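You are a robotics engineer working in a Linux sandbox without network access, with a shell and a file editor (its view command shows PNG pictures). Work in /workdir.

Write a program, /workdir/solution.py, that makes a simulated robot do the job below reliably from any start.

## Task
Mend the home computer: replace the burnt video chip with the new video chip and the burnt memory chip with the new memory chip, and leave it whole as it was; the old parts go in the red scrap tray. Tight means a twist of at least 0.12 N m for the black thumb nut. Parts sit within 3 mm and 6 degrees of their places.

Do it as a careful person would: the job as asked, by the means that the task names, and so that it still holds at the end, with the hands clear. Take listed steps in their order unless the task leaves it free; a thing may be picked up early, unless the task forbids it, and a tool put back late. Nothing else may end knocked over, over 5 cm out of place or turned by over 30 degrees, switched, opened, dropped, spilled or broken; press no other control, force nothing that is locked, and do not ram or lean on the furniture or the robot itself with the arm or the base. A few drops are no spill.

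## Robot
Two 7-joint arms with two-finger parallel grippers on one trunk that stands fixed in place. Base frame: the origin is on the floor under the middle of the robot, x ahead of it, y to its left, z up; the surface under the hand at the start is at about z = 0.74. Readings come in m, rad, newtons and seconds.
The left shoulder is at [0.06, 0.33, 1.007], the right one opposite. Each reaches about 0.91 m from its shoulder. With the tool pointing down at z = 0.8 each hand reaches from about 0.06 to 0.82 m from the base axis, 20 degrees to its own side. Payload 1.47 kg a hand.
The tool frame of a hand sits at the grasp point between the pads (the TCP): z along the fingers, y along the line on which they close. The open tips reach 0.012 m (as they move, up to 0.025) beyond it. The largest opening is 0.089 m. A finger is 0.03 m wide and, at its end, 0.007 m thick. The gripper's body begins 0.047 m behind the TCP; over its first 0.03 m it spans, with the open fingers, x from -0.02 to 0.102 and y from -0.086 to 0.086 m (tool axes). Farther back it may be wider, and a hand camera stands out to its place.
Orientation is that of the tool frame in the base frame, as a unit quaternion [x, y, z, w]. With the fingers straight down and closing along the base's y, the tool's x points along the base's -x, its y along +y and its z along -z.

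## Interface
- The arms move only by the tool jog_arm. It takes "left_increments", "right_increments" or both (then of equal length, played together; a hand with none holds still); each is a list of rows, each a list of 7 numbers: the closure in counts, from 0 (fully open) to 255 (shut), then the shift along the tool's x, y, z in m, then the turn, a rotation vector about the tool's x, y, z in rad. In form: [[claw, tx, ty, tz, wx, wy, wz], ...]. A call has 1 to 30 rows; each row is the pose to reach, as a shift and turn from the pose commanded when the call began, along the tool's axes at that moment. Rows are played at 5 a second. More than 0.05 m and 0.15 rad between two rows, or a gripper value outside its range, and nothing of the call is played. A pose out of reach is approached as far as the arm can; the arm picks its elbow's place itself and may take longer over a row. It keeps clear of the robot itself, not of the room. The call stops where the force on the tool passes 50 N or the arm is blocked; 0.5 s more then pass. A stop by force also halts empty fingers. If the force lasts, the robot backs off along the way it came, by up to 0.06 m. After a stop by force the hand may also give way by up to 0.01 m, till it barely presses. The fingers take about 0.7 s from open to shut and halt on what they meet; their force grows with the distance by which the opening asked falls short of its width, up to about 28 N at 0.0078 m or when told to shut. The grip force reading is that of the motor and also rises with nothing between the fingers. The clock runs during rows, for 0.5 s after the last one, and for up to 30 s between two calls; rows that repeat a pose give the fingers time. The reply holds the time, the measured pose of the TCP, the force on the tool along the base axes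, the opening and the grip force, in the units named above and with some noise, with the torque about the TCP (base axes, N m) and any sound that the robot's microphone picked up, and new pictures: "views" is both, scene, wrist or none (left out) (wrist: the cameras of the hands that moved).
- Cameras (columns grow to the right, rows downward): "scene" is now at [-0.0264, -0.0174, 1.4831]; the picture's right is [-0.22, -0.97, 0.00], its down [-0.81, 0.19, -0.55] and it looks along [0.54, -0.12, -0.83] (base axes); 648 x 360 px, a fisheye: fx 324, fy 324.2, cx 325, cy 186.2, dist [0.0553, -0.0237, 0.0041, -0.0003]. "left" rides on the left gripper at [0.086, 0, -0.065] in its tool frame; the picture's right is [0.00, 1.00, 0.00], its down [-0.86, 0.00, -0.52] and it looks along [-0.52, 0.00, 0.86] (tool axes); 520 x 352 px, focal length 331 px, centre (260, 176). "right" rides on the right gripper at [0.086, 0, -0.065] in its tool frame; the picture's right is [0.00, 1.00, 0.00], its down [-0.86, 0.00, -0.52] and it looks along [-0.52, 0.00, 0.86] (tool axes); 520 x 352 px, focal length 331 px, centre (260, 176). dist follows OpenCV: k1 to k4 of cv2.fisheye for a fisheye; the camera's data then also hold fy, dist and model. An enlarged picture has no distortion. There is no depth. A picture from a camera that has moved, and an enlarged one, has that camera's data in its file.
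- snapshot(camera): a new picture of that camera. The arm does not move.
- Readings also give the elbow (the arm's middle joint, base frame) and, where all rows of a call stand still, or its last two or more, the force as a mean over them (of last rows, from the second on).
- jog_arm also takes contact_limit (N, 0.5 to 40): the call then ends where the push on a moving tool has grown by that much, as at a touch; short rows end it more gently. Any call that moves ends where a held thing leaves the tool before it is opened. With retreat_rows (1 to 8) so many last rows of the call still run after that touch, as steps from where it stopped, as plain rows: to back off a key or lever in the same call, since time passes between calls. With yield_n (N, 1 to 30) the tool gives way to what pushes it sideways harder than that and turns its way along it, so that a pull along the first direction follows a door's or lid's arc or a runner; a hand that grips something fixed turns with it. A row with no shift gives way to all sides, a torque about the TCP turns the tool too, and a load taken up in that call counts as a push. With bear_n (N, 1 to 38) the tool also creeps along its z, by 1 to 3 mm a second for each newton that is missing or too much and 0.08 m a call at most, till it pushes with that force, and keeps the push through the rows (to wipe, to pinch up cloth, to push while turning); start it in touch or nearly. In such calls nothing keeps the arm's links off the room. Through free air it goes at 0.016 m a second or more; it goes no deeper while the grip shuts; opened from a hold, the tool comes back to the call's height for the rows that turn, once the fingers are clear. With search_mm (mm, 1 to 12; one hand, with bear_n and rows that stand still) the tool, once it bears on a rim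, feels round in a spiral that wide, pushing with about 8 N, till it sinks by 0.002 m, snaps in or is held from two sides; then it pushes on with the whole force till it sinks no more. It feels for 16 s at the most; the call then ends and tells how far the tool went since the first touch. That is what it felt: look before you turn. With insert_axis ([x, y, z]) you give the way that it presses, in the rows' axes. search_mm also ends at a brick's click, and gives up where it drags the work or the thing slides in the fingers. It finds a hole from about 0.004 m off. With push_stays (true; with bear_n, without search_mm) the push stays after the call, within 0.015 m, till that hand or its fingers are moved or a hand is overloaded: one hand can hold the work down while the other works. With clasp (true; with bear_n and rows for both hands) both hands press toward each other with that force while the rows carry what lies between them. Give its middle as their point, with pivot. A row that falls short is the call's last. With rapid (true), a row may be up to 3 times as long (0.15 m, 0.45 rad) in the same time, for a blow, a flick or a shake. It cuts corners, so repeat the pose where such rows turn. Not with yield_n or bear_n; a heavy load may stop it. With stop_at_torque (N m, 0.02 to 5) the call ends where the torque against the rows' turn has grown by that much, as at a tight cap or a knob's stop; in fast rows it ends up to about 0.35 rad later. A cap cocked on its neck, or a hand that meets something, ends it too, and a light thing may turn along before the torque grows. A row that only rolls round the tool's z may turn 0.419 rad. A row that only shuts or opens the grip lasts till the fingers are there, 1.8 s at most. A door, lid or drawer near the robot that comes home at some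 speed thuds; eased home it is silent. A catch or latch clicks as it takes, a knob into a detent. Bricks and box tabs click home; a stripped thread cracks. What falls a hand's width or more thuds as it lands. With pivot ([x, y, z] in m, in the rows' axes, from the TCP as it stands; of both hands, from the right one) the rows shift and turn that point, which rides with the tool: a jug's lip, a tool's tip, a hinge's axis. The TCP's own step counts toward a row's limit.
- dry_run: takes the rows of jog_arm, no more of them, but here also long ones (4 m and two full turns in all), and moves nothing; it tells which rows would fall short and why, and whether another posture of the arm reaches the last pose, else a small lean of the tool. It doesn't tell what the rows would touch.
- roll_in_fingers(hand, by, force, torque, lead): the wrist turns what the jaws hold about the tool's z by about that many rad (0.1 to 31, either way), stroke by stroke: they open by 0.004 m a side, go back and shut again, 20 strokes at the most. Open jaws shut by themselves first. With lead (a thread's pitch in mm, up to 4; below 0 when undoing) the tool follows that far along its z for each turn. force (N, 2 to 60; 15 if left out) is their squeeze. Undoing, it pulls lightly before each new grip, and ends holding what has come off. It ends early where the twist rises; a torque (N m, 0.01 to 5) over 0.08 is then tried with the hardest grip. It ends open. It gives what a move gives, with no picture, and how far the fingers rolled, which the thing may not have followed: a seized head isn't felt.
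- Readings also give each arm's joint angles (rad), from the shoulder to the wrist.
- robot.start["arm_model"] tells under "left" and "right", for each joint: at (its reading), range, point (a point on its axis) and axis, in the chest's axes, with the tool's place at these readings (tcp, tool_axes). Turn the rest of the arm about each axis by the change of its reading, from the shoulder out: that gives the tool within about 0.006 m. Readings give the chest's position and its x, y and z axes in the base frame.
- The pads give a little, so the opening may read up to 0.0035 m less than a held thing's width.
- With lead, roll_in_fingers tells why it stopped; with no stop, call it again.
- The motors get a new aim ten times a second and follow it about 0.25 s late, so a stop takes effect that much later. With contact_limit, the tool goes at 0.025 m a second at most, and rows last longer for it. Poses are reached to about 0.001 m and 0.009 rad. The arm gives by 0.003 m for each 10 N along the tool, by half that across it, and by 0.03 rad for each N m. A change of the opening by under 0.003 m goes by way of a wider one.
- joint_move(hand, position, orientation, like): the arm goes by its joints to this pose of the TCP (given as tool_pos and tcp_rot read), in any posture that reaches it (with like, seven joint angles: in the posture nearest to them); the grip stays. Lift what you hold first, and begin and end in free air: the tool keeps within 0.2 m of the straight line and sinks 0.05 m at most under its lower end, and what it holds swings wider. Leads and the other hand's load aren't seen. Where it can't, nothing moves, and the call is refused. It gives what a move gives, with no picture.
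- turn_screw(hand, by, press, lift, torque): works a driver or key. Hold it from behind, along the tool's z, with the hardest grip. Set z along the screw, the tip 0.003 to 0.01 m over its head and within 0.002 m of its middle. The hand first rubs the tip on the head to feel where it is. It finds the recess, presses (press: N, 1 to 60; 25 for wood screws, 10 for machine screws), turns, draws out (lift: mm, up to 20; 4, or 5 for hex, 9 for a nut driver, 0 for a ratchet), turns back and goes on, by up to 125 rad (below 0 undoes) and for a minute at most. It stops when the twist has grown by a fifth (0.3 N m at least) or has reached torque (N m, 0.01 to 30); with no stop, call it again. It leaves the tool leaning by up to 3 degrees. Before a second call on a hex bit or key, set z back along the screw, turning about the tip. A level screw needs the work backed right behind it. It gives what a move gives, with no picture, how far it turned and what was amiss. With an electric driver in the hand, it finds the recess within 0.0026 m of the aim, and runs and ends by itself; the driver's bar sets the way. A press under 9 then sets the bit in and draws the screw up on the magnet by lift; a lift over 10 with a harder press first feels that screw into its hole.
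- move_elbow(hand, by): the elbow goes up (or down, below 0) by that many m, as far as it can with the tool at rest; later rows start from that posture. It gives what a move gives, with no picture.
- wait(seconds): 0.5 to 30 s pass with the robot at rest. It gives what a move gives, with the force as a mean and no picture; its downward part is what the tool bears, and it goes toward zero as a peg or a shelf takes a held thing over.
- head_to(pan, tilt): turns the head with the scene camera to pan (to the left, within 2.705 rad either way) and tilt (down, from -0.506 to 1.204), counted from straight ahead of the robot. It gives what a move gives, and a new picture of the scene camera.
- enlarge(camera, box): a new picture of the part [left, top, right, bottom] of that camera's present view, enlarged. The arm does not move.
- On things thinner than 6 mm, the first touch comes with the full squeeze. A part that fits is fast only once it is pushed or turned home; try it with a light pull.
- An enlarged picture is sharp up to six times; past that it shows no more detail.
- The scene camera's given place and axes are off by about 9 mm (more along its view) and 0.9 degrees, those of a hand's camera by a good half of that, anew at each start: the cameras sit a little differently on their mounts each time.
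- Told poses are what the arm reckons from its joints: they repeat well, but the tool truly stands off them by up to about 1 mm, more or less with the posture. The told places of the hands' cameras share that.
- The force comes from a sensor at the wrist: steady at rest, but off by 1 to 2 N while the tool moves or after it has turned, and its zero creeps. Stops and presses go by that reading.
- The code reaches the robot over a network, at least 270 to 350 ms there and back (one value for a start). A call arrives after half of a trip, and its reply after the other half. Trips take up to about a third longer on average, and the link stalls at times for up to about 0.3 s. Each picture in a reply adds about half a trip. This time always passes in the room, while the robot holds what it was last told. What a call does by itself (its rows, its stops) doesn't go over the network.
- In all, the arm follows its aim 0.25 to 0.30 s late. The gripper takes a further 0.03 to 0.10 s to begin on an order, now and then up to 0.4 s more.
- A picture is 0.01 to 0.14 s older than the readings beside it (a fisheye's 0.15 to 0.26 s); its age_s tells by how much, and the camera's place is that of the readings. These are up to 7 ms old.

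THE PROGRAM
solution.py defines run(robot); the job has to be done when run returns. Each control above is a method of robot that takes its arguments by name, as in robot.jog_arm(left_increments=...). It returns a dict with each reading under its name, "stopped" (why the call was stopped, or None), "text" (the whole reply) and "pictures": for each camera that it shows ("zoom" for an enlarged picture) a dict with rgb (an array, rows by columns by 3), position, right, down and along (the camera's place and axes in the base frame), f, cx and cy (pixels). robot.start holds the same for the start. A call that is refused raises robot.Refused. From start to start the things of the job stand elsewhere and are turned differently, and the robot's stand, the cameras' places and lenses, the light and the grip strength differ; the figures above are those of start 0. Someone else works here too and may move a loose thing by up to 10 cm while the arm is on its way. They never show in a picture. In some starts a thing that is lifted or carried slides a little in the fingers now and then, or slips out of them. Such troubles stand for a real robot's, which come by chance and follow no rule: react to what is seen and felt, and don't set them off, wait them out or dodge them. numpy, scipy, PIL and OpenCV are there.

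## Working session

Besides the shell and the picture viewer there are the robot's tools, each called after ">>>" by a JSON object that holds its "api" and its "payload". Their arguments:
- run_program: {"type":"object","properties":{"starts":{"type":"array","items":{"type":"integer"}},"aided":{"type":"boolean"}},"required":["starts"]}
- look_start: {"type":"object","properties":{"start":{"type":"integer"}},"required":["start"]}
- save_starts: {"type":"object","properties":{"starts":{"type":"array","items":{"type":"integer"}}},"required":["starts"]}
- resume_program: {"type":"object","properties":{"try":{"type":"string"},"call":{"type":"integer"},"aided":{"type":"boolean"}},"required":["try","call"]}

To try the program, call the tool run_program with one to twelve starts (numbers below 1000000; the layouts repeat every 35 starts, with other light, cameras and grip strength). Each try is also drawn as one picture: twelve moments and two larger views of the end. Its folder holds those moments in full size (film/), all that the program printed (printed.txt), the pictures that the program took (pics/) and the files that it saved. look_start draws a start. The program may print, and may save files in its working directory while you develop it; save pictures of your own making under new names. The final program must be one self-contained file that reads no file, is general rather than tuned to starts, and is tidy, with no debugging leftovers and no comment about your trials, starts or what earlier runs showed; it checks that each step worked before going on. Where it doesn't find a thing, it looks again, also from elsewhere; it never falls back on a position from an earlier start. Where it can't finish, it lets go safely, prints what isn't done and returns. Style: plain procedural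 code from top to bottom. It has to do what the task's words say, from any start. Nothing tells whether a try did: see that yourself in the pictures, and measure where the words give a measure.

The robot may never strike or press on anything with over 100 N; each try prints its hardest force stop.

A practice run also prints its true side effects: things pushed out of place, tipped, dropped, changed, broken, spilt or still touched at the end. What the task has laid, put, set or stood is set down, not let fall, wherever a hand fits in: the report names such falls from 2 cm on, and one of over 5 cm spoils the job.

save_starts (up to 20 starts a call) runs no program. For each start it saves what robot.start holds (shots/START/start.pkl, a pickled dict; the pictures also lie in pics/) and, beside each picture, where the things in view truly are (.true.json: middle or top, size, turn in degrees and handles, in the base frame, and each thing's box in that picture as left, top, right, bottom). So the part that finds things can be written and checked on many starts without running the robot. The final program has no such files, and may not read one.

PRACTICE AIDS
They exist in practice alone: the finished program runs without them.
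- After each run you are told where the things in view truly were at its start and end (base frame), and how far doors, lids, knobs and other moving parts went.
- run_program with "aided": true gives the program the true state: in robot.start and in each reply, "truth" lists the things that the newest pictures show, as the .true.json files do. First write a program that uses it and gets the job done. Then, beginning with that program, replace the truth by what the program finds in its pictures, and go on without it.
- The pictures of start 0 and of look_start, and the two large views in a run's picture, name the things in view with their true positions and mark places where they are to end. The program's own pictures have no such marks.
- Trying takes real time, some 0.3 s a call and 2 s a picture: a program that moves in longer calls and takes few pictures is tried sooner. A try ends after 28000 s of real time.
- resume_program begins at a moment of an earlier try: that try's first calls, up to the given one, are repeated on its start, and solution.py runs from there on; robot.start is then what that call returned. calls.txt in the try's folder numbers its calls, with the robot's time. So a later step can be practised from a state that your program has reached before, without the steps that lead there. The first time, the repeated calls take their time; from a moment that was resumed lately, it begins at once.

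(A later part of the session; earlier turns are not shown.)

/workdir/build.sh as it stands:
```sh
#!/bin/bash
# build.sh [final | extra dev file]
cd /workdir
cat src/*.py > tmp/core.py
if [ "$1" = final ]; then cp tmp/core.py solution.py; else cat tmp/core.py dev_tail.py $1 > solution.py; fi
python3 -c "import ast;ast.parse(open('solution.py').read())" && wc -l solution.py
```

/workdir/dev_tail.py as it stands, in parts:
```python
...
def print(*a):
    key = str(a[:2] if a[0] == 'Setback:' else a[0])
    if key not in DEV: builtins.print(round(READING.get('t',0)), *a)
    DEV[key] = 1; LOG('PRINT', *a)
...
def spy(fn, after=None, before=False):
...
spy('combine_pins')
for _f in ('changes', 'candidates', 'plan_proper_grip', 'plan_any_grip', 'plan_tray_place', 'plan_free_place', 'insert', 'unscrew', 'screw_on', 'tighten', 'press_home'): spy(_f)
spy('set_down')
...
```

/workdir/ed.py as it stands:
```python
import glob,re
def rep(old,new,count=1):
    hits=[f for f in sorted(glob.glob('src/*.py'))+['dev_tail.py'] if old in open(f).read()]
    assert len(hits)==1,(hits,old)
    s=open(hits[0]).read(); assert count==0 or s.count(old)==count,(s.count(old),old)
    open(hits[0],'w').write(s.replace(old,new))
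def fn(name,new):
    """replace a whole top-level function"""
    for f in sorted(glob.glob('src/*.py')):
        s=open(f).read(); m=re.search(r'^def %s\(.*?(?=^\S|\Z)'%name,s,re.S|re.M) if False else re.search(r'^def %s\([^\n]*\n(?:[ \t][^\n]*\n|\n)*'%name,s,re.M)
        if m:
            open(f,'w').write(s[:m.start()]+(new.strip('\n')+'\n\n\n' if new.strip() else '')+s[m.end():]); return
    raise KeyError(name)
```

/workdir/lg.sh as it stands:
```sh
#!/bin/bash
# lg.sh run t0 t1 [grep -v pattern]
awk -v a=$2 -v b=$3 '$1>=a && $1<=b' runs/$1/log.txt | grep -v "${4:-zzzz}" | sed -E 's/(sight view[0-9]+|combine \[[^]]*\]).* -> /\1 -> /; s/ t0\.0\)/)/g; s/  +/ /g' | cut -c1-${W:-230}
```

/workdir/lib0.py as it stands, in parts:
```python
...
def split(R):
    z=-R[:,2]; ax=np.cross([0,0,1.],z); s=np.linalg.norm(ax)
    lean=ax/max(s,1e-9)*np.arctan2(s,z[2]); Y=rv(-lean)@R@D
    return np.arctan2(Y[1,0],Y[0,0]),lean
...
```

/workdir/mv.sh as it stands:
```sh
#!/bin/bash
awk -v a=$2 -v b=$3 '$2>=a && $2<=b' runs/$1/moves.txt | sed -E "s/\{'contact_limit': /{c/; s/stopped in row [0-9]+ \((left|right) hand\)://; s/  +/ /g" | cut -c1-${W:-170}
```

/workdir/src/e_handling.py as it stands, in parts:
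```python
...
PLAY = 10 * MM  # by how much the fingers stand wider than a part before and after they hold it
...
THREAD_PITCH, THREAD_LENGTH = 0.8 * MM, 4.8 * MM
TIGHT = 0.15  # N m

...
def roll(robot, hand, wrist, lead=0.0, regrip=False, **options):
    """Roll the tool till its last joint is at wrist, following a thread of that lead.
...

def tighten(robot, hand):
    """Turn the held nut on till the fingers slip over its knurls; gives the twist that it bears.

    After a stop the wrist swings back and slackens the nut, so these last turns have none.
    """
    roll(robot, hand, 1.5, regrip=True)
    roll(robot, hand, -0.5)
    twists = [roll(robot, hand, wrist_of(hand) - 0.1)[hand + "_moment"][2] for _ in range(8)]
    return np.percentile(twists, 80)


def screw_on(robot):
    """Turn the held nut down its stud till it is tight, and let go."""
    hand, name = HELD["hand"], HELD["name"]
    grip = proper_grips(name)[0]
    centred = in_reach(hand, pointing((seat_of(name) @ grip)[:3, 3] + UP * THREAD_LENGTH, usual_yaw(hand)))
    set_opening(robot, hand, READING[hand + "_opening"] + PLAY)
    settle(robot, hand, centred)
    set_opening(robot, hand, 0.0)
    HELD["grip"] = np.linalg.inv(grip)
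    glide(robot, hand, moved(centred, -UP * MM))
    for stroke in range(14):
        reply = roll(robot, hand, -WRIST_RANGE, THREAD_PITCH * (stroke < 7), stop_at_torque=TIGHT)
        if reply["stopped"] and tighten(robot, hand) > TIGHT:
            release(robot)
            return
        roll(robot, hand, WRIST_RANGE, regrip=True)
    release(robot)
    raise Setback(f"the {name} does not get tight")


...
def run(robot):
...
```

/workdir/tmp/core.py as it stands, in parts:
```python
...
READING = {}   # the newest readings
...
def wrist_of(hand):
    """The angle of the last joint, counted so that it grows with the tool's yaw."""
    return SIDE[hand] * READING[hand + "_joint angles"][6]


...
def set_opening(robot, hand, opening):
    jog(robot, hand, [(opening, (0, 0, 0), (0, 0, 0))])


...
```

View /workdir/tmp/a.png

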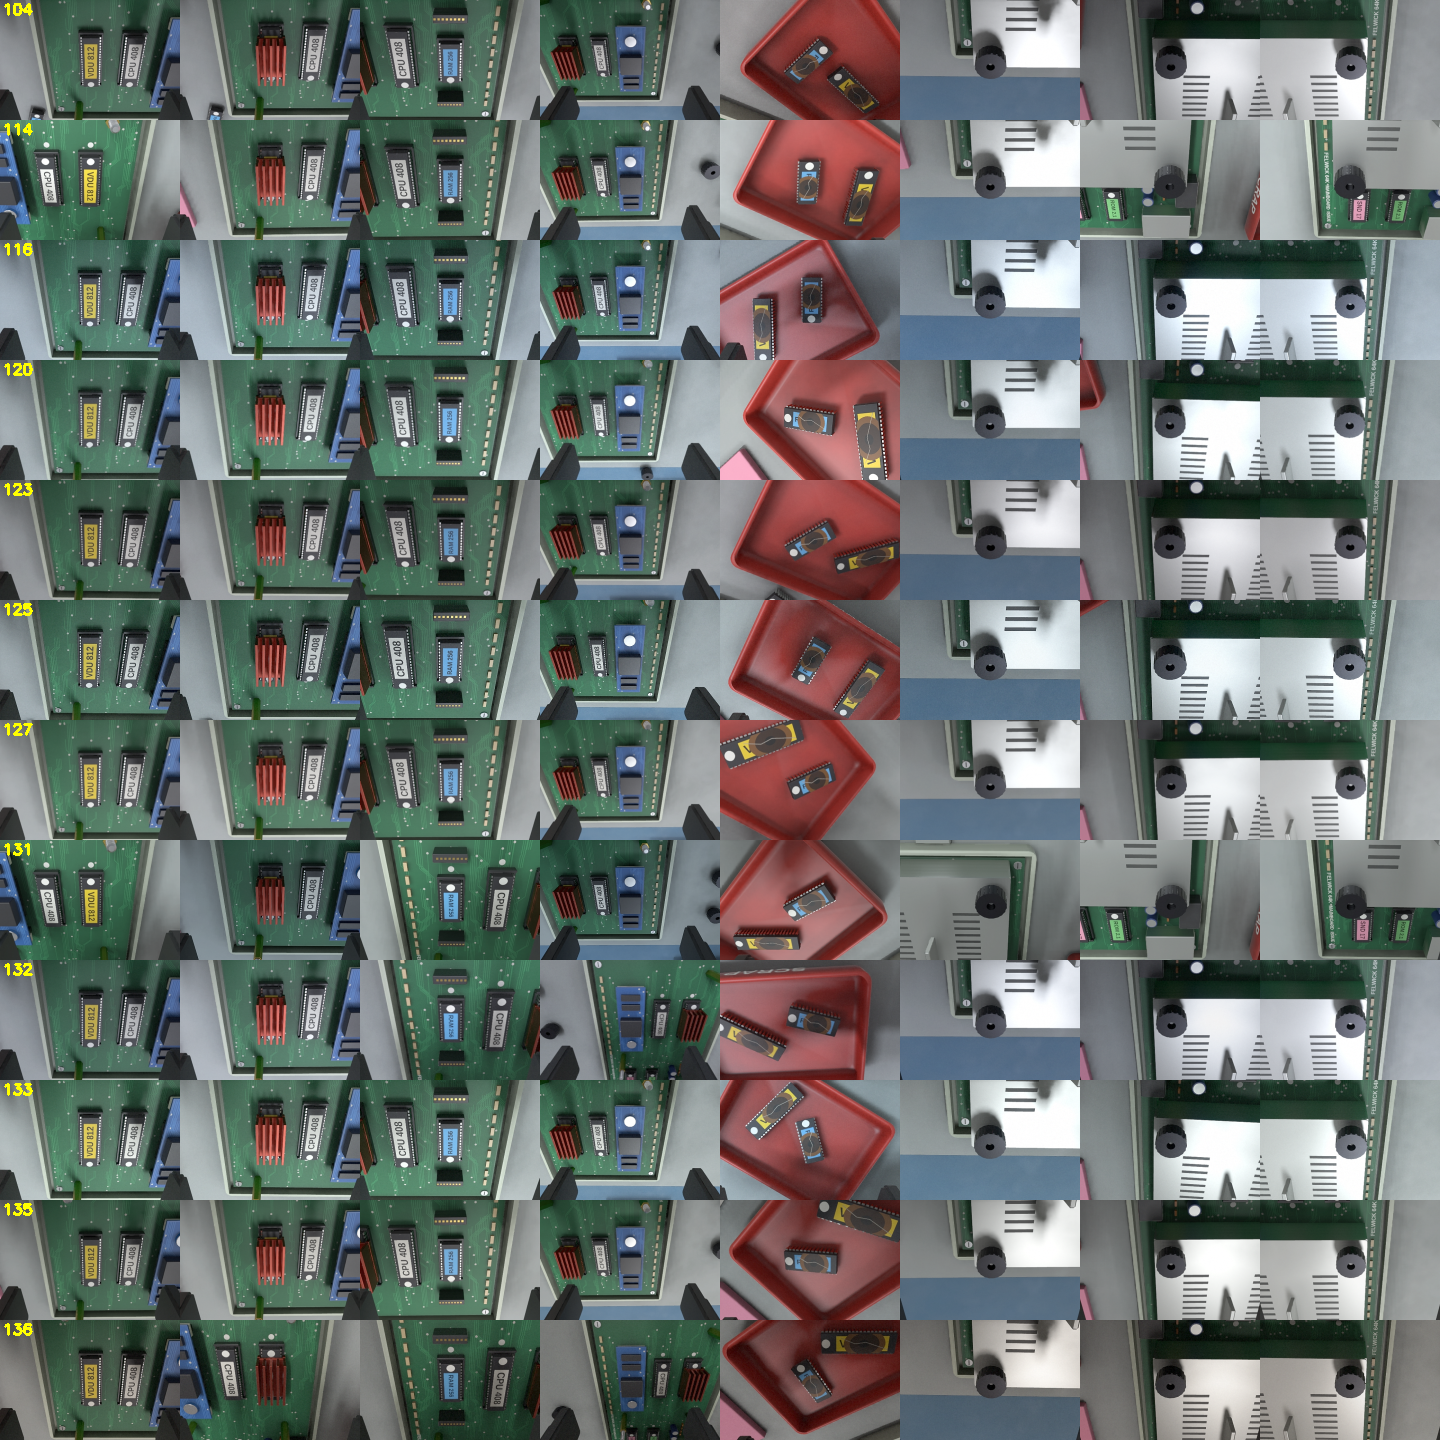

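```bash
cd /workdir && cat verify.py; grep -n " tighten \|screw_on\|>>> fit" runs/030_start142/log.txt | tail -18
```

```text
# verify.py batch : last picture of every fitting/scrapping step, nut torques
exec(open('dv.py').read())
import re
ims=[]
for d in sorted(glob.glob('runs/%s*'%sys.argv[1])):
    run=d.split('/')[1]; step=None; last={}; res={}
    for l in open(d+'/log.txt'):
        m=re.search(r'>>> (\w+) (.*) call',l)
        if m: step=(m[1],m[2])
        m=re.search(r'sight view(\d+)',l)
        if m and step: last[step]=int(m[1])
        if 'screw_on' in l: res[step[1]]=float(l.split()[0])
    M=[l for l in open(d+'/moves.txt') if 'stop_at_torque' in l]
    tq=[max(abs(float(re.search(r'Mz (\S+)',l)[1])) for l in M if t-15<float(l.split()[1])<t) for t in res.values()]
    print(run,'torques',tq)
    for k in [('fit','new video chip'),('fit','heat sink'),('fit','new memory chip'),('fit','clock board'),('scrap','burnt memory chip'),('fit','far left nut'),('fit','far right nut'),('fit','near nut')]:
        im=cv2.resize(draw(load(run,last[k])),(180,120),interpolation=cv2.INTER_AREA) if k in last else np.zeros((120,180,3),'u1')
        if k[1]=='new video chip': cv2.putText(im,run[9:],(2,14),0,0.5,(0,255,255),2)
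        ims.append(im)
grid(ims,8)
138: 748.3  >>> fit new memory chip call 367 real 751
158: 846.3  >>> fit clock board call 429 real 829
168: 911.2  >>> fit shield call 479 real 892
177: 948.9  >>> fit far left nut call 505 real 937
183: 972.2  >>> fit far left nut call 520 real 964
201:1124.1  tighten left -> 0.1260  
202:1143.7  tighten left -> 0.0540  
203:1163.8  tighten left -> 0.0620  
204:1183.3  tighten left -> 0.0860  
205:1202.8  tighten left -> 0.1360  
206:1221.9  tighten left -> 0.1760  
207:1224.5  screw_on  -> None  
210:1227.7  >>> fit far right nut call 660 real 1302
217:1344.6  tighten left -> 0.1560  
218:1347.0  screw_on  -> None  
221:1350.0  >>> fit near nut call 716 real 1479
228:1463.4  tighten left -> 0.1740  
229:1467.1  screw_on  -> None  
```

```bash
cd /workdir && python3 - <<'E'
s=open('verify.py').read()
a=s.index("    M=[l for"); b=s.index("    for k in [(")
s=s[:a]+'''    snd=' '.join(w for l in open(d+'/moves.txt') for w in re.findall(r'snap|pop|thud|crack|click',l))
    print(run[9:],snd,'|',*[l.split()[2][0]+l.split()[-1][:5] for l in open(d+'/log.txt') if ' tighten ' in l],'press',open(d+'/log.txt').read().count('press_home'))
'''+s[b:]
open('verify.py','w').write(s)
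E
python3 verify.py 030 >/dev/null; awk '$2>=1040 && $2<=1226' runs/030_start142/moves.txt | sed -E "s/\{'contact_limit': /{c/; s/stopped in row [0-9]+ \((left|right) hand\)://; s/ j [-0-9. ]+ ([-0-9.]+) / j\1 /; s/  +/ /g; s/'stop_at_torque': //" | cut -c1-140 | awk 'NR<32 || NR%2==0'
```

```text
563 1040.8 l 1 255 (662.9 80.6 825.1 y-89.7 t-0.5) F [0.1, 0.0, 0.1] Mz 0.01 op 0.0189 27.6 j-1.4 
564 1042.5 l 1 255 {c4} (663.2 80.0 815.3 y-89.8 t-0.3) F [0.3, -0.2, 0.0] Mz -0.01 op 0.0189 27.4 j-1.4 TOUCH
565 1043.8 l 1 172 (663.3 81.1 815.3 y-89.8 t-0.7) F [0.0, -0.1, -0.3] Mz 0.0 op 0.0288 0.0 j-1.4 
566 1044.9 l 1 172 (663.3 80.3 816.3 y-90.3 t-0.1) F [-0.1, -0.1, -0.3] Mz 0.01 op 0.0288 0.2 j-1.4 
567 1046.0 l 1 172 (663.2 80.6 815.1 y-89.8 t-0.2) F [-0.2, 0.0, -0.2] Mz 0.0 op 0.0288 0.1 j-1.4 
568 1047.1 l 1 172 (663.1 80.7 816.2 y-89.8 t-0.2) F [0.0, 0.1, -0.2] Mz 0.0 op 0.0288 0.1 j-1.4 
569 1048.4 l 1 255 (663.4 80.9 816.2 y-89.8 t-0.3) F [0.6, 0.3, -0.1] Mz -0.01 op 0.0189 28.0 j-1.4 
570 1049.5 l 1 255 (663.4 80.9 816.2 y-89.8 t-0.3) F [-0.7, 0.5, 2.0] Mz -0.01 op 0.0185 28.2 j-1.4 
571 1051.2 l 4 255 {0.15} (663.8 80.5 816.1 y-170.2 t-0.3) F [1.3, -0.6, 2.2] Mz 0.07 op 0.0185 27.9 j-2.7 
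572 1056.1 l 16 255 (663.2 80.7 814.9 y144.4 t-0.3) F [1.3, -0.7, 0.1] Mz 0.07 op 0.0185 28.5 j2.5 
573 1059.6 l 13 255 {0.15} (663.3 80.4 814.1 y-157.2 t-0.2) F [-0.3, -0.4, 0.1] Mz 0.0 op 0.0185 27.7 j-2.5 
574 1064.3 l 15 255 (663.2 80.7 814.0 y145.4 t-0.3) F [-1.1, 0.7, 0.7] Mz 0.0 op 0.0195 27.6 j2.5 
575 1067.8 l 13 255 {0.15} (663.1 80.3 813.2 y-157.3 t-0.4) F [0.4, -1.2, 0.2] Mz 0.01 op 0.0195 28.1 j-2.5 
576 1072.5 l 15 255 (663.1 80.7 813.5 y146.0 t-0.5) F [-0.2, -0.7, 0.0] Mz 0.02 op 0.0199 28.0 j2.5 
577 1076.0 l 13 255 {0.15} (663.2 80.5 812.6 y-157.0 t-0.5) F [1.1, -1.5, 0.1] Mz -0.01 op 0.0199 27.8 j-2.5 
578 1080.7 l 15 255 (663.3 80.5 813.3 y146.2 t-0.5) F [0.2, 0.0, 0.3] Mz 0.0 op 0.0195 27.7 j2.5 
579 1084.2 l 13 255 {0.15} (663.4 80.4 812.1 y-156.5 t-0.4) F [0.6, -0.6, 0.1] Mz 0.03 op 0.0189 27.8 j-2.5 
580 1088.8 l 15 255 (663.5 80.5 811.8 y146.5 t-0.4) F [1.0, -1.2, 0.1] Mz 0.02 op 0.0191 28.4 j2.5 
581 1092.5 l 13 255 {0.15} (663.4 80.5 810.6 y-157.2 t-0.3) F [0.4, -0.6, 0.2] Mz -0.01 op 0.0189 28.3 j-2.5 
582 1097.2 l 15 255 (663.4 80.5 811.0 y145.8 t-0.3) F [-0.3, -0.8, 0.2] Mz 0.02 op 0.0195 27.9 j2.5 
583 1100.7 l 13 255 {0.15} (663.5 80.5 810.1 y-156.5 t-0.3) F [0.2, -0.8, 0.0] Mz 0.0 op 0.0195 28.3 j-2.5 
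584 1105.4 l 15 255 (663.1 80.8 810.5 y147.1 t-0.4) F [-0.3, -0.2, 0.2] Mz 0.0 op 0.0199 28.0 j2.5 
585 1109.3 l 13 255 {0.15} (664.2 80.9 809.4 y-156.5 t-0.3) F [-2.2, -0.2, 0.6] Mz -0.08 op 0.0185 28.2 j-2.5 the torque grew by the amount 
586 1113.4 l 12 255 (663.5 80.9 809.0 y72.9 t-0.4) F [-4.2, 1.4, 0.4] Mz -0.15 op 0.0189 27.8 j1.2 
587 1115.3 l 5 255 (664.0 80.2 808.9 y-27.1 t-0.3) F [-0.9, -1.1, -0.4] Mz 0.0 op 0.0199 27.8 j-0.4 
588 1116.4 l 1 255 (663.7 80.3 809.0 y-32.8 t-0.2) F [-1.0, -1.9, -0.3] Mz -0.07 op 0.0195 28.2 j-0.5 
589 1117.5 l 1 255 (664.0 80.0 809.0 y-38.5 t-0.2) F [-1.8, -1.8, 0.0] Mz -0.12 op 0.0195 27.9 j-0.6 
590 1118.6 l 1 255 (663.7 80.2 809.0 y-44.3 t-0.3) F [-1.3, -1.8, -0.4] Mz -0.14 op 0.0191 28.0 j-0.7 
591 1119.7 l 1 255 (663.8 79.9 809.0 y-49.9 t-0.4) F [-1.6, -2.8, -0.4] Mz 0.09 op 0.0185 28.0 j-0.8 
592 1120.8 l 1 255 (663.5 80.3 809.1 y-55.3 t-0.4) F [-0.9, -2.2, -0.6] Mz 0.16 op 0.0189 28.4 j-0.9 
593 1121.9 l 1 255 (663.7 80.0 809.1 y-61.2 t-0.5) F [-3.9, -2.1, -0.2] Mz 0.15 op 0.0195 28.1 j-1.0 
594 1123.0 l 1 255 (663.7 80.0 809.0 y-66.7 t-0.6) F [-4.4, -2.1, -0.1] Mz 0.07 op 0.0195 27.9 j-1.0 
596 1128.2 l 12 255 (664.3 80.0 810.1 y153.2 t-0.3) F [2.8, -1.9, -0.2] Mz 0.05 op 0.0199 27.8 j2.6 
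598 1132.2 l 5 255 (663.7 79.3 809.2 y89.9 t-0.4) F [-3.1, 0.8, 0.2] Mz -0.05 op 0.0191 27.8 j1.5 
600 1135.2 l 1 255 (664.1 79.8 809.1 y-32.9 t-0.5) F [-3.7, 1.7, 1.9] Mz -0.09 op 0.0195 28.2 j-0.5 
602 1137.4 l 1 255 (664.2 79.4 809.1 y-44.4 t-0.2) F [-1.5, 0.7, -0.2] Mz -0.24 op 0.0189 27.6 j-0.7 
604 1140.3 l 1 255 (664.0 79.3 809.0 y-55.5 t-0.2) F [-0.5, 0.3, 0.0] Mz 0.03 op 0.0189 28.2 j-0.9 
606 1142.6 l 1 255 (663.6 79.7 809.2 y-67.2 t-0.5) F [-0.8, 0.3, -0.3] Mz 0.01 op 0.0195 27.8 j-1.0 
608 1148.2 l 12 255 (664.7 79.7 810.5 y152.5 t-0.5) F [1.6, -0.9, -0.1] Mz 0.0 op 0.0199 28.2 j2.6 
610 1152.3 l 4 255 (663.3 78.9 809.7 y88.4 t-0.5) F [-4.6, 1.4, 1.3] Mz -0.2 op 0.0189 28.6 j1.5 
612 1155.3 l 1 255 (664.9 79.6 809.0 y-33.0 t-0.2) F [-0.6, 1.6, -0.2] Mz -0.1 op 0.0199 27.7 j-0.5 
614 1158.3 l 1 255 (664.8 79.1 809.1 y-44.7 t-0.4) F [-1.7, 0.5, -0.4] Mz -0.22 op 0.0191 27.9 j-0.7 
616 1160.5 l 1 255 (664.4 79.1 809.1 y-55.4 t-0.3) F [0.4, 0.1, -0.2] Mz 0.16 op 0.0189 28.0 j-0.8 
618 1162.7 l 1 255 (663.9 78.9 809.1 y-67.0 t-0.1) F [-2.1, -0.8, 0.6] Mz 0.05 op 0.0195 27.5 j-1.0 
620 1167.9 l 12 255 (664.9 79.7 808.6 y151.5 t-0.1) F [1.6, 1.6, 0.1] Mz 0.02 op 0.0199 28.1 j2.6 
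622 1171.9 l 4 255 (663.5 79.4 808.5 y87.9 t-0.3) F [-4.0, 1.6, 0.9] Mz -0.14 op 0.0191 27.9 j1.5 
624 1174.8 l 1 255 (664.2 79.4 808.2 y-33.6 t-0.3) F [2.5, 1.3, -0.5] Mz -0.27 op 0.0189 28.2 j-0.5 
626 1177.0 l 1 255 (664.4 78.9 808.2 y-44.5 t-0.2) F [-1.4, 1.9, -0.3] Mz 0.13 op 0.0191 28.0 j-0.7 
628 1180.0 l 1 255 (664.4 78.9 807.8 y-55.9 t-0.1) F [-1.6, 0.5, -0.5] Mz 0.08 op 0.0195 28.6 j-0.8 
630 1182.2 l 1 255 (664.1 78.7 808.1 y-67.4 t-0.3) F [-1.6, -0.1, -0.4] Mz 0.03 op 0.0199 28.4 j-1.0 
632 1187.4 l 12 255 (665.2 79.3 809.6 y151.2 t-0.2) F [2.3, 1.8, -0.1] Mz 0.01 op 0.0195 28.5 j2.6 
634 1191.3 l 4 255 (663.3 80.2 809.3 y88.2 t-0.5) F [-4.2, 1.4, 1.1] Mz -0.15 op 0.0185 27.7 j1.5 
636 1194.3 l 1 255 (663.9 80.1 808.8 y-34.0 t-0.6) F [-1.7, 2.8, -0.6] Mz -0.15 op 0.0195 27.7 j-0.5 
638 1197.3 l 1 255 (664.2 79.4 808.9 y-45.0 t-0.5) F [0.3, 0.5, 1.2] Mz 0.1 op 0.0185 27.7 j-0.7 
640 1199.5 l 1 255 (663.7 79.8 808.8 y-56.3 t-0.5) F [-0.5, 1.0, 0.5] Mz 0.13 op 0.0195 28.1 j-0.8 
642 1201.7 l 1 255 (663.5 79.8 808.2 y-68.0 t-0.3) F [-0.1, 0.8, -0.3] Mz 0.05 op 0.0199 27.5 j-1.0 
644 1207.1 l 12 255 (663.7 80.1 807.9 y151.3 t-0.3) F [1.3, -0.1, -0.1] Mz 0.0 op 0.0195 27.3 j2.6 
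646 1211.1 l 4 255 (663.2 79.8 807.8 y88.4 t-0.5) F [-2.3, 0.5, -0.1] Mz -0.09 op 0.0189 28.3 j1.5 
648 1214.1 l 1 255 (663.9 79.9 807.7 y-33.4 t-0.3) F [-2.6, 0.9, 0.0] Mz 0.2 op 0.0189 28.1 j-0.5 
650 1216.3 l 1 255 (664.2 79.2 807.8 y-45.0 t-0.2) F [-0.8, 0.4, -0.2] Mz 0.14 op 0.0195 28.0 j-0.7 
652 1218.6 l 1 255 (664.0 79.1 807.9 y-56.7 t-0.3) F [0.0, -0.1, -0.3] Mz 0.0 op 0.0199 27.8 j-0.8 
654 1220.8 l 1 255 (663.6 79.6 808.1 y-68.2 t-0.3) F [-1.5, 0.1, -0.3] Mz -0.09 op 0.0191 27.9 j-1.0 
656 1223.2 l 1 166 (663.8 79.6 808.2 y-73.9 t-0.3) F [-0.9, 0.7, 0.0] Mz -0.08 op 0.0304 0.1 j-1.1 
```

View /workdir/tmp/a.png

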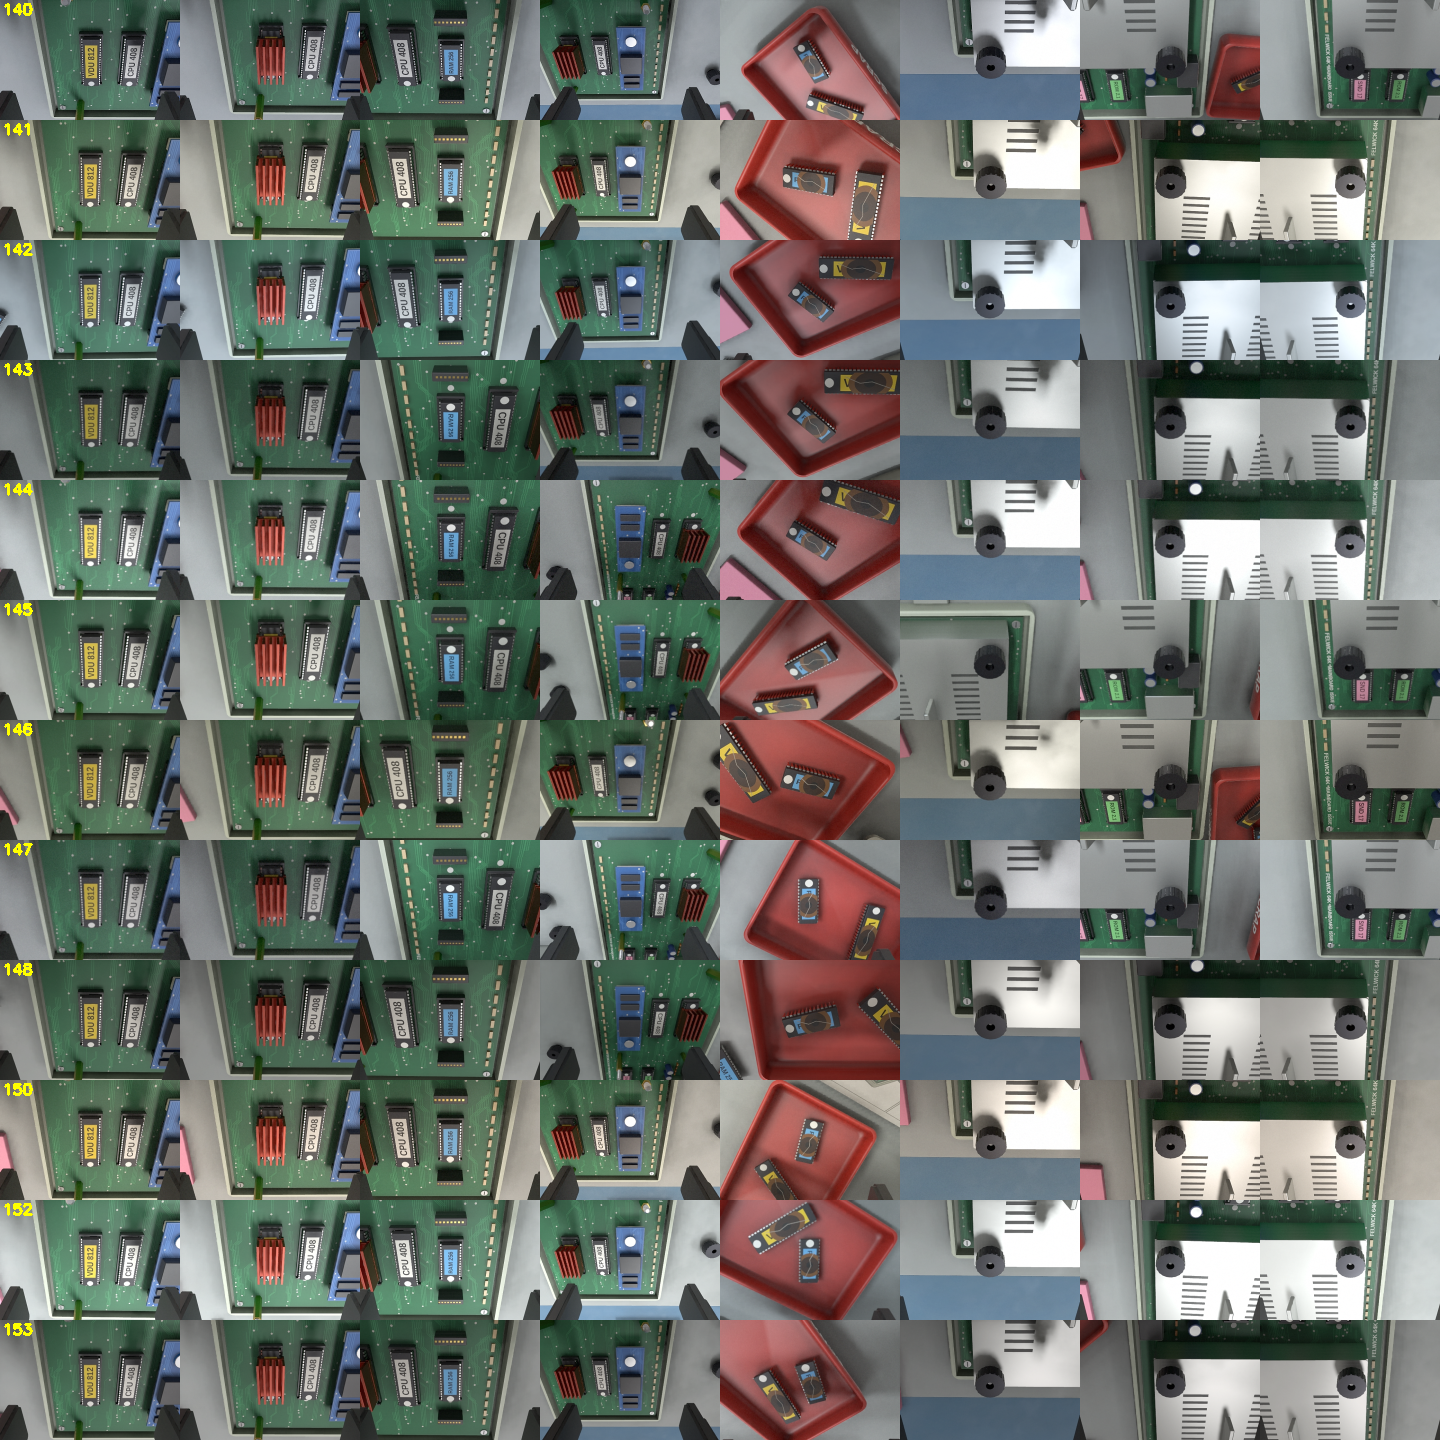

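```bash
cd /workdir && cat > tmp/tq.py <<'E'
import re,glob,sys
for d in sorted(glob.glob('runs/%s*'%sys.argv[1])):
    M=[l for l in open(d+'/moves.txt')]
    for l in open(d+'/log.txt'):
        if ' screw_on ' in l:
            t=float(l.split()[0]); k=[i for i,x in enumerate(M) if float(x.split()[1])<=t+0.05][-1]
            mz=lambda x: round(100*float(re.search(r'Mz (\S+)',x)[1])); op=lambda x: round(1e4*float(re.search(r'op (\S+)',x)[1]))-180
            print(d[-3:],M[k].split()[2],' '.join('%3d/%-2d'%(mz(x),op(x)) for x in M[k-10:k-1]),'| open',mz(M[k-1]),mz(M[k]))
E
python3 tmp/tq.py 030
```

```text
140 l  -2/12  -1/8   31/8   27/12  27/16  21/20   9/20  10/16   5/12 | open 1 1
140 r  34/12  26/16   9/16  16/20   8/16   7/16  -5/12  20/3   37/8  | open 4 4
140 r  28/16  27/16  21/20  16/16   6/16   1/8   13/3   33/8   31/16 | open 3 3
141 l  -9/16  -4/12  -5/8   19/4   23/12  15/16  16/16   8/20   8/16 | open 0 -1
141 l  24/8   24/12  18/16  12/20   8/20   5/20   4/16   8/8   28/8  | open 1 0
141 l   2/16   6/16  -4/12  16/4   35/8   15/12  22/16  14/20   9/20 | open 1 0
142 l  -2/5   20/9   21/11  14/15   4/19   0/19   0/15  -9/11  -1/9  | open -8 -8
142 l  -9/15  -7/11   2/9   12/9   23/11  16/15  15/19   8/19  -2/15 | open -4 -5
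142 l   2/15  -2/15  -9/11   6/5   28/9   19/11  15/15   8/19   4/19 | open -5 -4
143 l   3/16   5/13   5/8   27/8   31/8   27/16  18/16  20/19  13/19 | open 1 1
143 l  19/16   9/19  15/19  10/16   1/16  -7/8   27/5   38/8   25/16 | open 0 1
143 l   5/5   32/13  15/16  22/16  10/19  15/16  -1/16  -5/8   18/5  | open 1 1
144 l  13/15  21/15  16/20   9/20   8/15   0/12  19/5   30/7   26/15 | open 2 2
144 l  16/20   7/20   3/15   0/12   9/7   29/7   26/12  20/15  23/15 | open 1 1
144 l -12/12  20/5   23/7   30/7   14/15  26/15  15/20   9/15   9/15 | open 1 1
145 r   5/12  -5/9   26/3   30/12  26/15  21/21  15/21  12/15   3/15 | open 2 1
145 r   9/3   38/9   15/9   15/15  20/15  15/21  12/21   6/15  -1/12 | open 2 1
145 r   1/15  -3/9   24/3   30/12  29/15  22/15  19/21  12/15   2/15 | open 1 1
146 l  25/16  19/16  19/20  13/16  -2/16  -8/8   23/4   26/8   20/16 | open 0 0
146 r  26/8   27/12  24/16  17/20   7/20   2/16   1/12  -5/8   22/4  | open -1 -2
146 r   7/20   0/16  -2/12   7/4   32/8   26/12  18/16  15/20   9/20 | open -2 -2
147 l  -3/4   26/8   20/12  16/16  15/19  -4/19  -5/16  -5/12   0/8  | open -2 -1
147 r  14/12  25/16  18/19  13/19   4/16  -5/12   6/8   28/8   29/12 | open -1 -1
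147 r  24/16  14/19  13/19   3/16  -1/12  13/4   29/8   28/12  18/16 | open 0 -1
148 l  27/12  11/16  16/20   2/20   8/16  -1/12   2/9   31/9   25/12 | open 0 0
148 l  15/16   7/16  19/20  13/20   6/16  -3/12  17/5   33/9   26/16 | open 1 0
148 l  -5/16   6/16   0/12  13/5   32/9   28/12  26/16  20/20  11/20 | open 0 -1
150 l   4/12   5/7   31/7   30/12  24/16  17/19   9/19   6/16   1/12 | open -1 1
150 l  13/4   32/7   27/12  21/16  15/19  14/19   5/16  -3/12  12/4  | open 1 1
150 l  12/19   9/16  -1/12  10/7   31/7   29/12  22/16   8/19  16/19 | open 1 1
152 l   1/16  -8/11  -1/7   18/7   20/11  21/16  13/20   1/20   2/16 | open -1 0
152 l   5/11  26/16  15/20  13/20   7/16   1/11  12/7   32/7   30/16 | open 3 1
152 l   3/16  -4/11  13/5   30/7   28/11  22/16  13/20  10/20   6/16 | open 0 2
153 l  12/19   8/16   1/12  14/4   29/8   23/12   9/16  22/19  12/19 | open 1 1
153 l   0/16   5/16  -2/8   20/4   32/8   26/16  22/16  12/19  15/19 | open 1 1
153 l  10/19   4/16  -5/12   1/8   27/4   34/8   30/12  22/16  18/19 | open 1 1
```

```bash
cd /workdir && cat > tmp/e1.py <<'E'
from ed import *
fn('tighten','''
def tighten(robot, hand):
    """Turn the held nut home; tells whether it is then felt to bear the twist of a tight nut.

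    After a stop the wrist swings back and slackens the nut, so these last turns have none.
    """
    roll(robot, hand, 1.5, regrip=True)
    roll(robot, hand, -0.5)
    set_opening(robot, hand, READING[hand + "_opening"] + PLAY)
    zero = READING[hand + "_moment"][2]
    set_opening(robot, hand, 0.0)
    for _ in range(12):
        roll(robot, hand, wrist_of(hand) - 0.1)
        if READING[hand + "_moment"][2] - zero > TIGHT:
            return True
    return False
''')
rep('''if reply["stopped"] and tighten(robot, hand) > TIGHT:''','''if reply["stopped"] and tighten(robot, hand):''')
rep('TIGHT = 0.15  # N m','TIGHT = 0.17  # N m: the twist asked for, with room for the error of the sensor')
rep("'screw_on', 'tighten', 'press_home'): spy(_f)","""'screw_on', 'press_home'): spy(_f)
spy('tighten', lambda r, robot, h: READING[h + '_moment'][2])""")
E
PYTHONPATH=. python3 tmp/e1.py; ./build.sh; grep ">>>\|PRINT\|!!" runs/030_start153/log.txt | cut -c1-120
```

```text
1879 solution.py
  96.7  >>> take_off far left nut call 45 real 207
 200.8  >>> take_off far right nut call 75 real 293
 290.4  >>> take_off near nut call 106 real 370
 379.0  >>> take_off shield call 137 real 461
 411.7  >>> take_off heat sink call 159 real 495
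 436.7  >>> scrap burnt video chip call 172 real 514
 497.0  >>> fit new video chip call 212 real 571
 579.5  >>> fit heat sink call 265 real 641
 614.2  >>> take_off clock board call 291 real 672
 636.1  >>> scrap burnt memory chip call 304 real 689
 693.6  >>> fit new memory chip call 339 real 739
1096.8  >>> fit clock board call 559 real 1174
1127.3  >>> fit shield call 582 real 1205
1162.5  >>> fit far left nut call 608 real 1243
1279.0  >>> fit far right nut call 663 real 1392
1395.4  >>> fit near nut call 718 real 1525
1523.8  PRINT Both chips are replaced and the computer is shut again.
```

```bash
cd /workdir && ./lg.sh 030_start153 90 97; W=170 ./lg.sh 030_start153 693 1097 | cut -c1-170 | head -90
```

```text
 90.1 sight view13 -> (611.1 19.4 729.2 y-89.9 t0.2) sup 0.97 like 0.88 
 90.1 sight view13 -> (611.1 19.5 729.2 y-89.9 t0.3) sup 0.96 like 0.66 
 96.7 sight view14 -> (612.5 14.9 729.5 y-89.9 t0.2) sup 0.97 like 0.91 
 96.7 sight view14 -> (612.5 15.0 729.5 y-89.9 t0.1) sup 0.96 like 0.70 
 96.7 combine [view10 view11 view12 view13] -> (615.0 18.4 740.0 y-89.7) 0.95/0.59 0.96/0.65 0.99/0.72 0.95/0.67 0.95/0.69 
 96.7 calibrate left -> (615.0 18.4 740.0 y-89.7) [ 0.4 3.3 -9.8 6.5 -0.7 -5. -9.3] bias [ 0. 0. -0.6] 
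 96.7 candidates [view3 view4] scrap tray False -> [(779.8 -69.3 740.0 y-142.5) (790.3 -36.0 740.0 y175.0) (738.8 -106.3 740.0 y-135.0) (828.8 -38.3 740.0 y-150.0)] cpu5.0
 96.7 candidates [view3 view4] chip pad False -> [(784.3 108.0 740.0 y-97.5) (759.8 -76.3 740.0 y-145.0) (788.8 -54.3 740.0 y-142.5) (792.8 -92.3 740.0 y-82.5)] cpu3.3
 96.7 candidates [view3 view4] new video chip False -> [(705.3 184.0 740.0 y-150.0)] cpu2.4
 96.7 candidates [view3 view4] new memory chip False -> [(737.7 200.6 740.0 y22.5) (837.5 82.1 740.0 y-167.5) (627.1 -71.1 740.0 y0.0) (711.6 171.1 740.0 y30.0)] cpu3.4
 96.7 get_bearings -> None scrap tray(779.8 -69.3 740.0 y-142.5) chip pad(784.3 108.0 740.0 y-97.5) new video chip(705.3 184.0 740.0 y-150.0) new memory chip(737.7 200.6 740.0 y22.5){'left': array([ 0. , 0. , -0.6]), 'right': arra
 96.7 >>> take_off far left nut call 45 real 207
 96.7 plan_proper_grip far left nut -> [left (662.7 80.6 811.0 y-89.7 t-0.0) 0.0200] 
 693.6 sight view37 -> (778.5 -97.5 744.8 y-162.3 t2.0) sup 0.94 like 0.78 
 693.6 combine [view36 view37] -> (778.4 -97.8 744.4 y-161.7 t1.1) 0.95/0.77 0.94/0.78 
 693.6 examine burnt memory chip (775.9 -98.2 744.0 y-164.9) False -> (778.1 -97.8 744.0 y-161.8) 
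 693.6 >>> fit new memory chip call 339 real 739
 704.7 sight view38 -> (737.7 200.6 740.0 y22.5) sup 0.00 like 0.47 
 704.7 examine new memory chip (737.7 200.6 740.0 y22.5) False -> None 
 724.1 combine_pins [view39 view40 view41] [..] (763.2 170.6 744.5 y90.0 t90.0) -> [-0.5862 (765.4 157.7 737.1 y91.4 t105.7)] cpu2.7
 724.1 combine_pins [view39 view40 view41] [..] (754.5 164.6 746.7 y156.0 t-60.0) -> [-0.6843 (765.2 160.2 715.6 y158.6 t-60.1)] cpu2.5
 724.1 combine_pins [view39 view40 view41] [..] (761.6 168.8 746.7 y168.0 t-60.0) -> [-0.6525 (777.3 168.0 710.3 y176.8 t89.0)] cpu2.6
 724.1 examine_pins new memory chip (737.7 200.6 740.0 y22.5) -> None cpu9.1
 742.9 changes view42 new memory chip -> [(700.6 180.5 740.0 y0.0) (804.5 -2.4 744.0 y0.0) (575.5 20.6 756.0 y0.0) (792.7 -129.1 740.0 y0.0)] 
 742.9 candidates [view43 view44] new memory chip False -> [(643.4 206.5 740.0 y-162.5) (837.9 82.7 740.0 y-167.5) (404.0 40.9 740.0 y92.5) (413.6 85.2 740.0 y175.0)] cpu
 754.6 sight view45 -> (700.6 180.5 740.0 y0.0) sup 0.00 like 0.48 
 754.6 examine new memory chip (700.6 180.5 740.0 y0.0) False -> None 
 776.1 combine_pins [view46 view47 view48] [..] (681.8 150.5 744.5 y90.0 t90.0) -> [-0.6290 (663.1 146.1 713.2 y88.3 t-59.3)] cpu2.6
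 776.1 combine_pins [view46 view47 view48] [..] (678.4 148.0 744.5 y96.0 t90.0) -> [-0.6261 (664.8 136.6 718.7 y90.8 t-57.9)] cpu2.6
 776.1 combine_pins [view46 view47 view48] [..] (722.8 148.0 744.5 y84.0 t90.0) -> [-0.4276 (729.1 128.6 750.3 y79.3 t77.6)] cpu2.7
 776.1 examine_pins new memory chip (700.6 180.5 740.0 y0.0) -> None cpu9.1
 793.5 sight view49 -> (806.1 3.0 732.1 y101.7 t73.2) sup 0.42 like 0.07 
 793.5 examine new memory chip (804.5 -2.4 744.0 y0.0) False -> None 
 814.3 combine_pins [view50 view51 view52] [..] (763.5 -13.4 753.0 y60.0) -> [-0.1773 (756.5 -22.7 751.1 y48.1 t-19.6)] cpu2.5
 814.3 combine_pins [view50 view51 view52] [..] (766.7 -12.0 753.0 y54.0 t-0.0) -> [-0.1764 (756.4 -23.4 751.5 y47.9 t-20.6)] cpu2.5
 814.3 combine_pins [view50 view51 view52] [..] (772.1 -10.2 750.7 y168.0 t-60.0) -> [-0.3773 (767.4 -18.6 722.5 y170.9 t70.6)] cpu2.6
 814.3 examine_pins new memory chip (804.5 -2.4 744.0 y0.0) -> None cpu8.7
 829.0 sight view53 -> (564.6 20.5 747.2 y-89.9 t9.1) sup 0.64 like 0.45 
 835.3 sight view54 -> (558.8 23.8 746.6 y-88.4 t66.1) sup 0.72 like 0.20 
 835.3 combine [view53 view54] -> (561.0 23.0 757.2 y-88.1 t69.0) 0.49/0.42 0.62/0.18 
 835.3 examine new memory chip (575.5 20.6 756.0 y0.0) False -> None cpu2.6
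 853.3 combine_pins [view55 view56 view57] [..] (575.3 21.6 762.7 y42.0 t-60.0) -> [-0.2013 (584.3 28.4 765.1 y33.7 t-60.3)] cpu2.7
 853.3 combine_pins [view55 view56 view57] [..] (612.8 30.3 760.5 y78.0 t90.0) -> [-0.1857 (613.6 27.7 753.0 y86.5 t92.5)] cpu2.6
 853.3 combine_pins [view55 view56 view57] [..] (580.8 18.4 762.7 y144.0 t-60.0) -> [-0.2357 (574.2 23.8 746.9 y135.3 t-32.0)] cpu2.7
 853.3 examine_pins new memory chip (575.5 20.6 756.0 y0.0) -> None cpu9.2
 875.6 sight view58 -> (810.7 -91.4 763.6 y33.7 t70.4) sup 0.88 like -0.05 
 883.1 sight view59 -> (834.3 -91.8 838.9 y44.6 t95.3) sup 0.71 like -0.19 
 883.1 combine [view58 view59] -> (794.6 -108.4 750.4 y30.4 t69.8) 0.74/-0.06 0.19/-0.30 
 883.1 examine new memory chip (792.7 -129.1 740.0 y0.0) False -> None cpu3.3
 905.3 combine_pins [view60 view61 view62] [..] (769.8 -101.4 744.5 y96.0 t90.0) -> [-0.3061 (761.0 -92.6 748.7 y101.8 t-57.7)] cpu2.8
 905.3 combine_pins [view60 view61 view62] [..] (770.5 -103.2 744.5 y102.0 t90.0) -> [-0.3041 (760.5 -92.7 747.5 y104.5 t-57.6)] cpu2.8
 905.3 combine_pins [view60 view61 view62] [..] (769.3 -99.2 744.5 y90.0 t90.0) -> [-0.3830 (757.8 -99.0 737.3 y96.4 t-56.8)] cpu2.8
 905.3 examine_pins new memory chip (792.7 -129.1 740.0 y0.0) -> None cpu9.6
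 923.6 sight view63 -> (421.3 62.2 702.8 y163.5 t28.9) sup 0.72 like 0.67 
 931.2 sight view64 -> (413.8 79.9 724.1 y-175.3 t23.2) sup 0.69 like 0.64 
 931.2 combine [view63 view64] -> (411.8 87.9 739.8 y175.5 t16.8) 0.55/0.55 0.48/0.56 
 931.2 examine new memory chip (390.2 66.8 740.0 y0.0) False -> None cpu2.8
 953.1 combine_pins [view65 view66 view67] [..] (408.3 58.8 748.4 y42.0 t-30.0) -> [-0.1964 (410.2 65.4 751.3 y35.2 t-5.8)] cpu2.6
 953.1 examine_pins new memory chip (390.2 66.8 740.0 y0.0) -> None cpu3.8
 969.0 sight view68 -> (611.6 200.7 745.3 y163.0 t100.5) sup 0.46 like 0.13 
 975.5 sight view69 -> (617.0 197.9 748.0 y-178.9 t-57.8) sup 0.37 like 0.27 
 975.5 examine new memory chip (643.4 206.5 740.0 y-162.5) False -> None 
 996.2 combine_pins [view70 view71 view72] [..] (617.7 188.5 744.5 y66.0 t90.0) -> [-0.4299 (607.0 199.6 738.3 y71.6 t-65.1)] cpu2.5
 996.2 examine_pins new memory chip (643.4 206.5 740.0 y-162.5) -> None cpu3.6
1008.5 sight view73 -> (827.6 83.4 745.8 y12.1 t22.7) sup 1.00 like 0.93 
1016.0 sight view74 -> (827.0 82.7 747.4 y12.5 t25.5) sup 1.00 like 0.92 
1016.0 combine [view73 view74] -> (827.4 82.7 746.9 y12.4 t23.1) 1.00/0.92 1.00/0.94 
1016.0 examine new memory chip (837.9 82.7 740.0 y-167.5) False -> (827.4 82.7 746.9 y12.4 t23.1) 
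1016.0 plan_proper_grip new memory chip -> None 
1016.0 plan_any_grip new memory chip [..] -> [left (820.7 77.8 779.6 y6.1 t-30.6) 0.0160] 
1031.2 take new memory chip [..] -> None (-10.4 -0.5 32.2 y0.4 t-52.2) op 0.016 cpu71.3
1031.2 plan_free_place -> (549.6 206.2 767.9 y-89.6 t-52.2) 
1045.8 set_down (549.6 206.2 767.9 y-89.6 t-52.2) -> None 
1053.5 sight view75 -> (548.3 186.4 738.2 y-90.0 t1.2) sup 1.00 like 0.91 
1060.2 sight view76 -> (549.6 186.7 740.0 y-90.4 t1.8) sup 1.00 like 0.96 
1060.2 combine [view75 view76] -> (549.6 186.2 739.9 y-89.9 t0.2) 1.00/0.91 0.99/0.96 
1060.2 examine new memory chip (550.2 186.5 740.0 y-89.9) False -> (549.6 186.2 740.0 y-90.0) 
1060.2 plan_proper_grip new memory chip -> [left (549.6 186.2 768.6 y-90.0) 0.0160] 
1075.3 take new memory chip [..] -> None (-0.1 -0.1 28.5 y0.1 t-0.3) op 0.016 
1082.0 inspect_grip -> True (-0.5 0.2 28.8 y-0.2 t-0.4)(579.7 24.3 769.4 y-89.5 t0.6) 
1089.1 insert -> True 
1096.8 sight view78 -> (580.0 24.3 752.9 y-89.3 t1.2) sup 0.97 like 0.90 
1096.8 examine new memory chip (579.9 24.2 753.0 y-89.7) True -> (580.0 24.4 753.0 y-89.3) 
1096.8 >>> fit clock board call 559 real 1174
```

```bash
cd /workdir && head -30 x_sheet.py; ls runs | cut -c1-3 | uniq -c | tr '\n' ';'; grep -h "examine heat sink" runs/0*/log.txt | grep "True ->" | grep -o "T\[.*" | awk '{print $(NF-3)}' | sed 's/\..*//' | sort | uniq -c | sort -rn | head; ls runs/001*/pics | head -30
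```

```text
def run(robot):
    robot = Proxy(robot)
    wake_up(robot)
    h = 'left'
    glide(robot, h, pointing((0.6, 0.03, 0.92), usual_yaw(h)), 0.0)
    goal = pointing((0.78, 0.03, 0.81), usual_yaw(h), (-0.36, -0.9, 0))
    glide(robot, h, goal, 0.0)
    t = glide(robot, h, moved(goal, (0.12, 0, -0.02)), contact_limit=3)
    print('touched', t, SH(tool_of(h)), READING['left_force'])
    robot.snapshot(camera=h)
      1 003;      1 004;      1 005;      3 006;      2 007;      1 008;      1 009;      1 010;      3 011;      4 012;     12 013;      2 014;      1 015;     12 016;     12 017;      1 018;     12 019;     12 020;      1 022;     12 023;      1 024;      1 025;      1 026;      1 027;      1 028;      1 029;     12 030;     56 y-90
      8 y90
      4 y-89
      3 t0
      1 y91ls: cannot access 'runs/001*/pics': No such file or directory
```

```bash
cd /workdir && grep "examine heat sink" runs/0*/log.txt | grep "True ->" | grep "y9[01]\.[0-9]* t[0-9.]* z" | cut -c1-200; ls pics tmp/*.png | head -40; ls runs/003*/ runs/003*/pics | head -30
```

```text
runs/013_start15/log.txt: 719.4  examine heat sink (700.9 71.7 758.0 y-90.3 t0.0) True -> (700.9 71.8 758.0 y-90.1 t0.0) T[[701  72 767] y90.0 t0 z[0.758, 0.776]] 
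runs/013_start23/log.txt: 780.2  examine heat sink (606.6 266.1 740.0 y-89.7 t0.0) True -> (601.1 267.1 736.0 y90.1 t0.0) T[[602 264 749] y90.0 t0 z[0.74, 0.758]] 
runs/013_start23/log.txt: 972.5  examine heat sink (605.8 265.7 740.0 y-89.7 t0.0) True -> (600.9 264.6 739.1 y90.0 t0.0) T[[601 264 749] y90.0 t0 z[0.74, 0.758]] 
runs/013_start23/log.txt:1168.6  examine heat sink (605.8 265.7 740.0 y-89.5 t0.0) True -> (600.7 264.9 739.2 y90.5 t0.0) T[[601 264 749] y90.0 t0 z[0.74, 0.758]] 
runs/020_start43/log.txt:1450.7  examine heat sink (481.3 299.7 740.0 y-89.8 t0.0) True -> (482.3 300.9 740.0 y-89.4 t0.0) T[[482 301 749] y91.0 t0 z[0.74, 0.758]] 
runs/020_start43/log.txt:1480.8  examine heat sink (601.3 122.5 758.0 y-90.0 t0.0) True -> (601.2 122.6 758.0 y-90.2 t0.0) T[[601 122 767] y90.0 t0 z[0.758, 0.776]] 
runs/020_start46/log.txt:1297.5  examine heat sink (700.7 123.0 758.0 y-89.9 t0.0) True -> (700.4 122.3 758.0 y-89.5 t0.0) T[[701 122 767] y90.0 t0 z[0.758, 0.776]] 
runs/020_start51/log.txt:1309.1  examine heat sink (504.9 -160.3 740.0 y-90.1 t0.0) True -> (505.1 -160.7 740.0 y-89.8 t0.0) T[[ 506 -161  749] y90.0 t0 z[0.74, 0.758]] 
runs/020_start51/log.txt:1347.9  examine heat sink (700.9 -26.8 758.0 y-89.9 t0.0) True -> (701.0 -26.5 758.0 y-90.0 t0.0) T[[701 -28 767] y90.0 t0 z[0.758, 0.776]] 
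tmp/a.png
tmp/b.png

pics:
runs/003_start0/:
calls.txt
film
film.png
pics
printed.txt
solution.py

runs/003_start0/pics:
000_left.json
000_left.png
000_right.json
000_right.png
000_scene.json
000_scene.png
001_zoom.json
001_zoom.png
002_zoom.json
002_zoom.png
003_zoom.json
003_zoom.png
004_zoom.json
004_zoom.png
005_zoom.json
005_zoom.png
006_zoom.json
006_zoom.png
007_left.json
007_left.png
009_zoom.json
```

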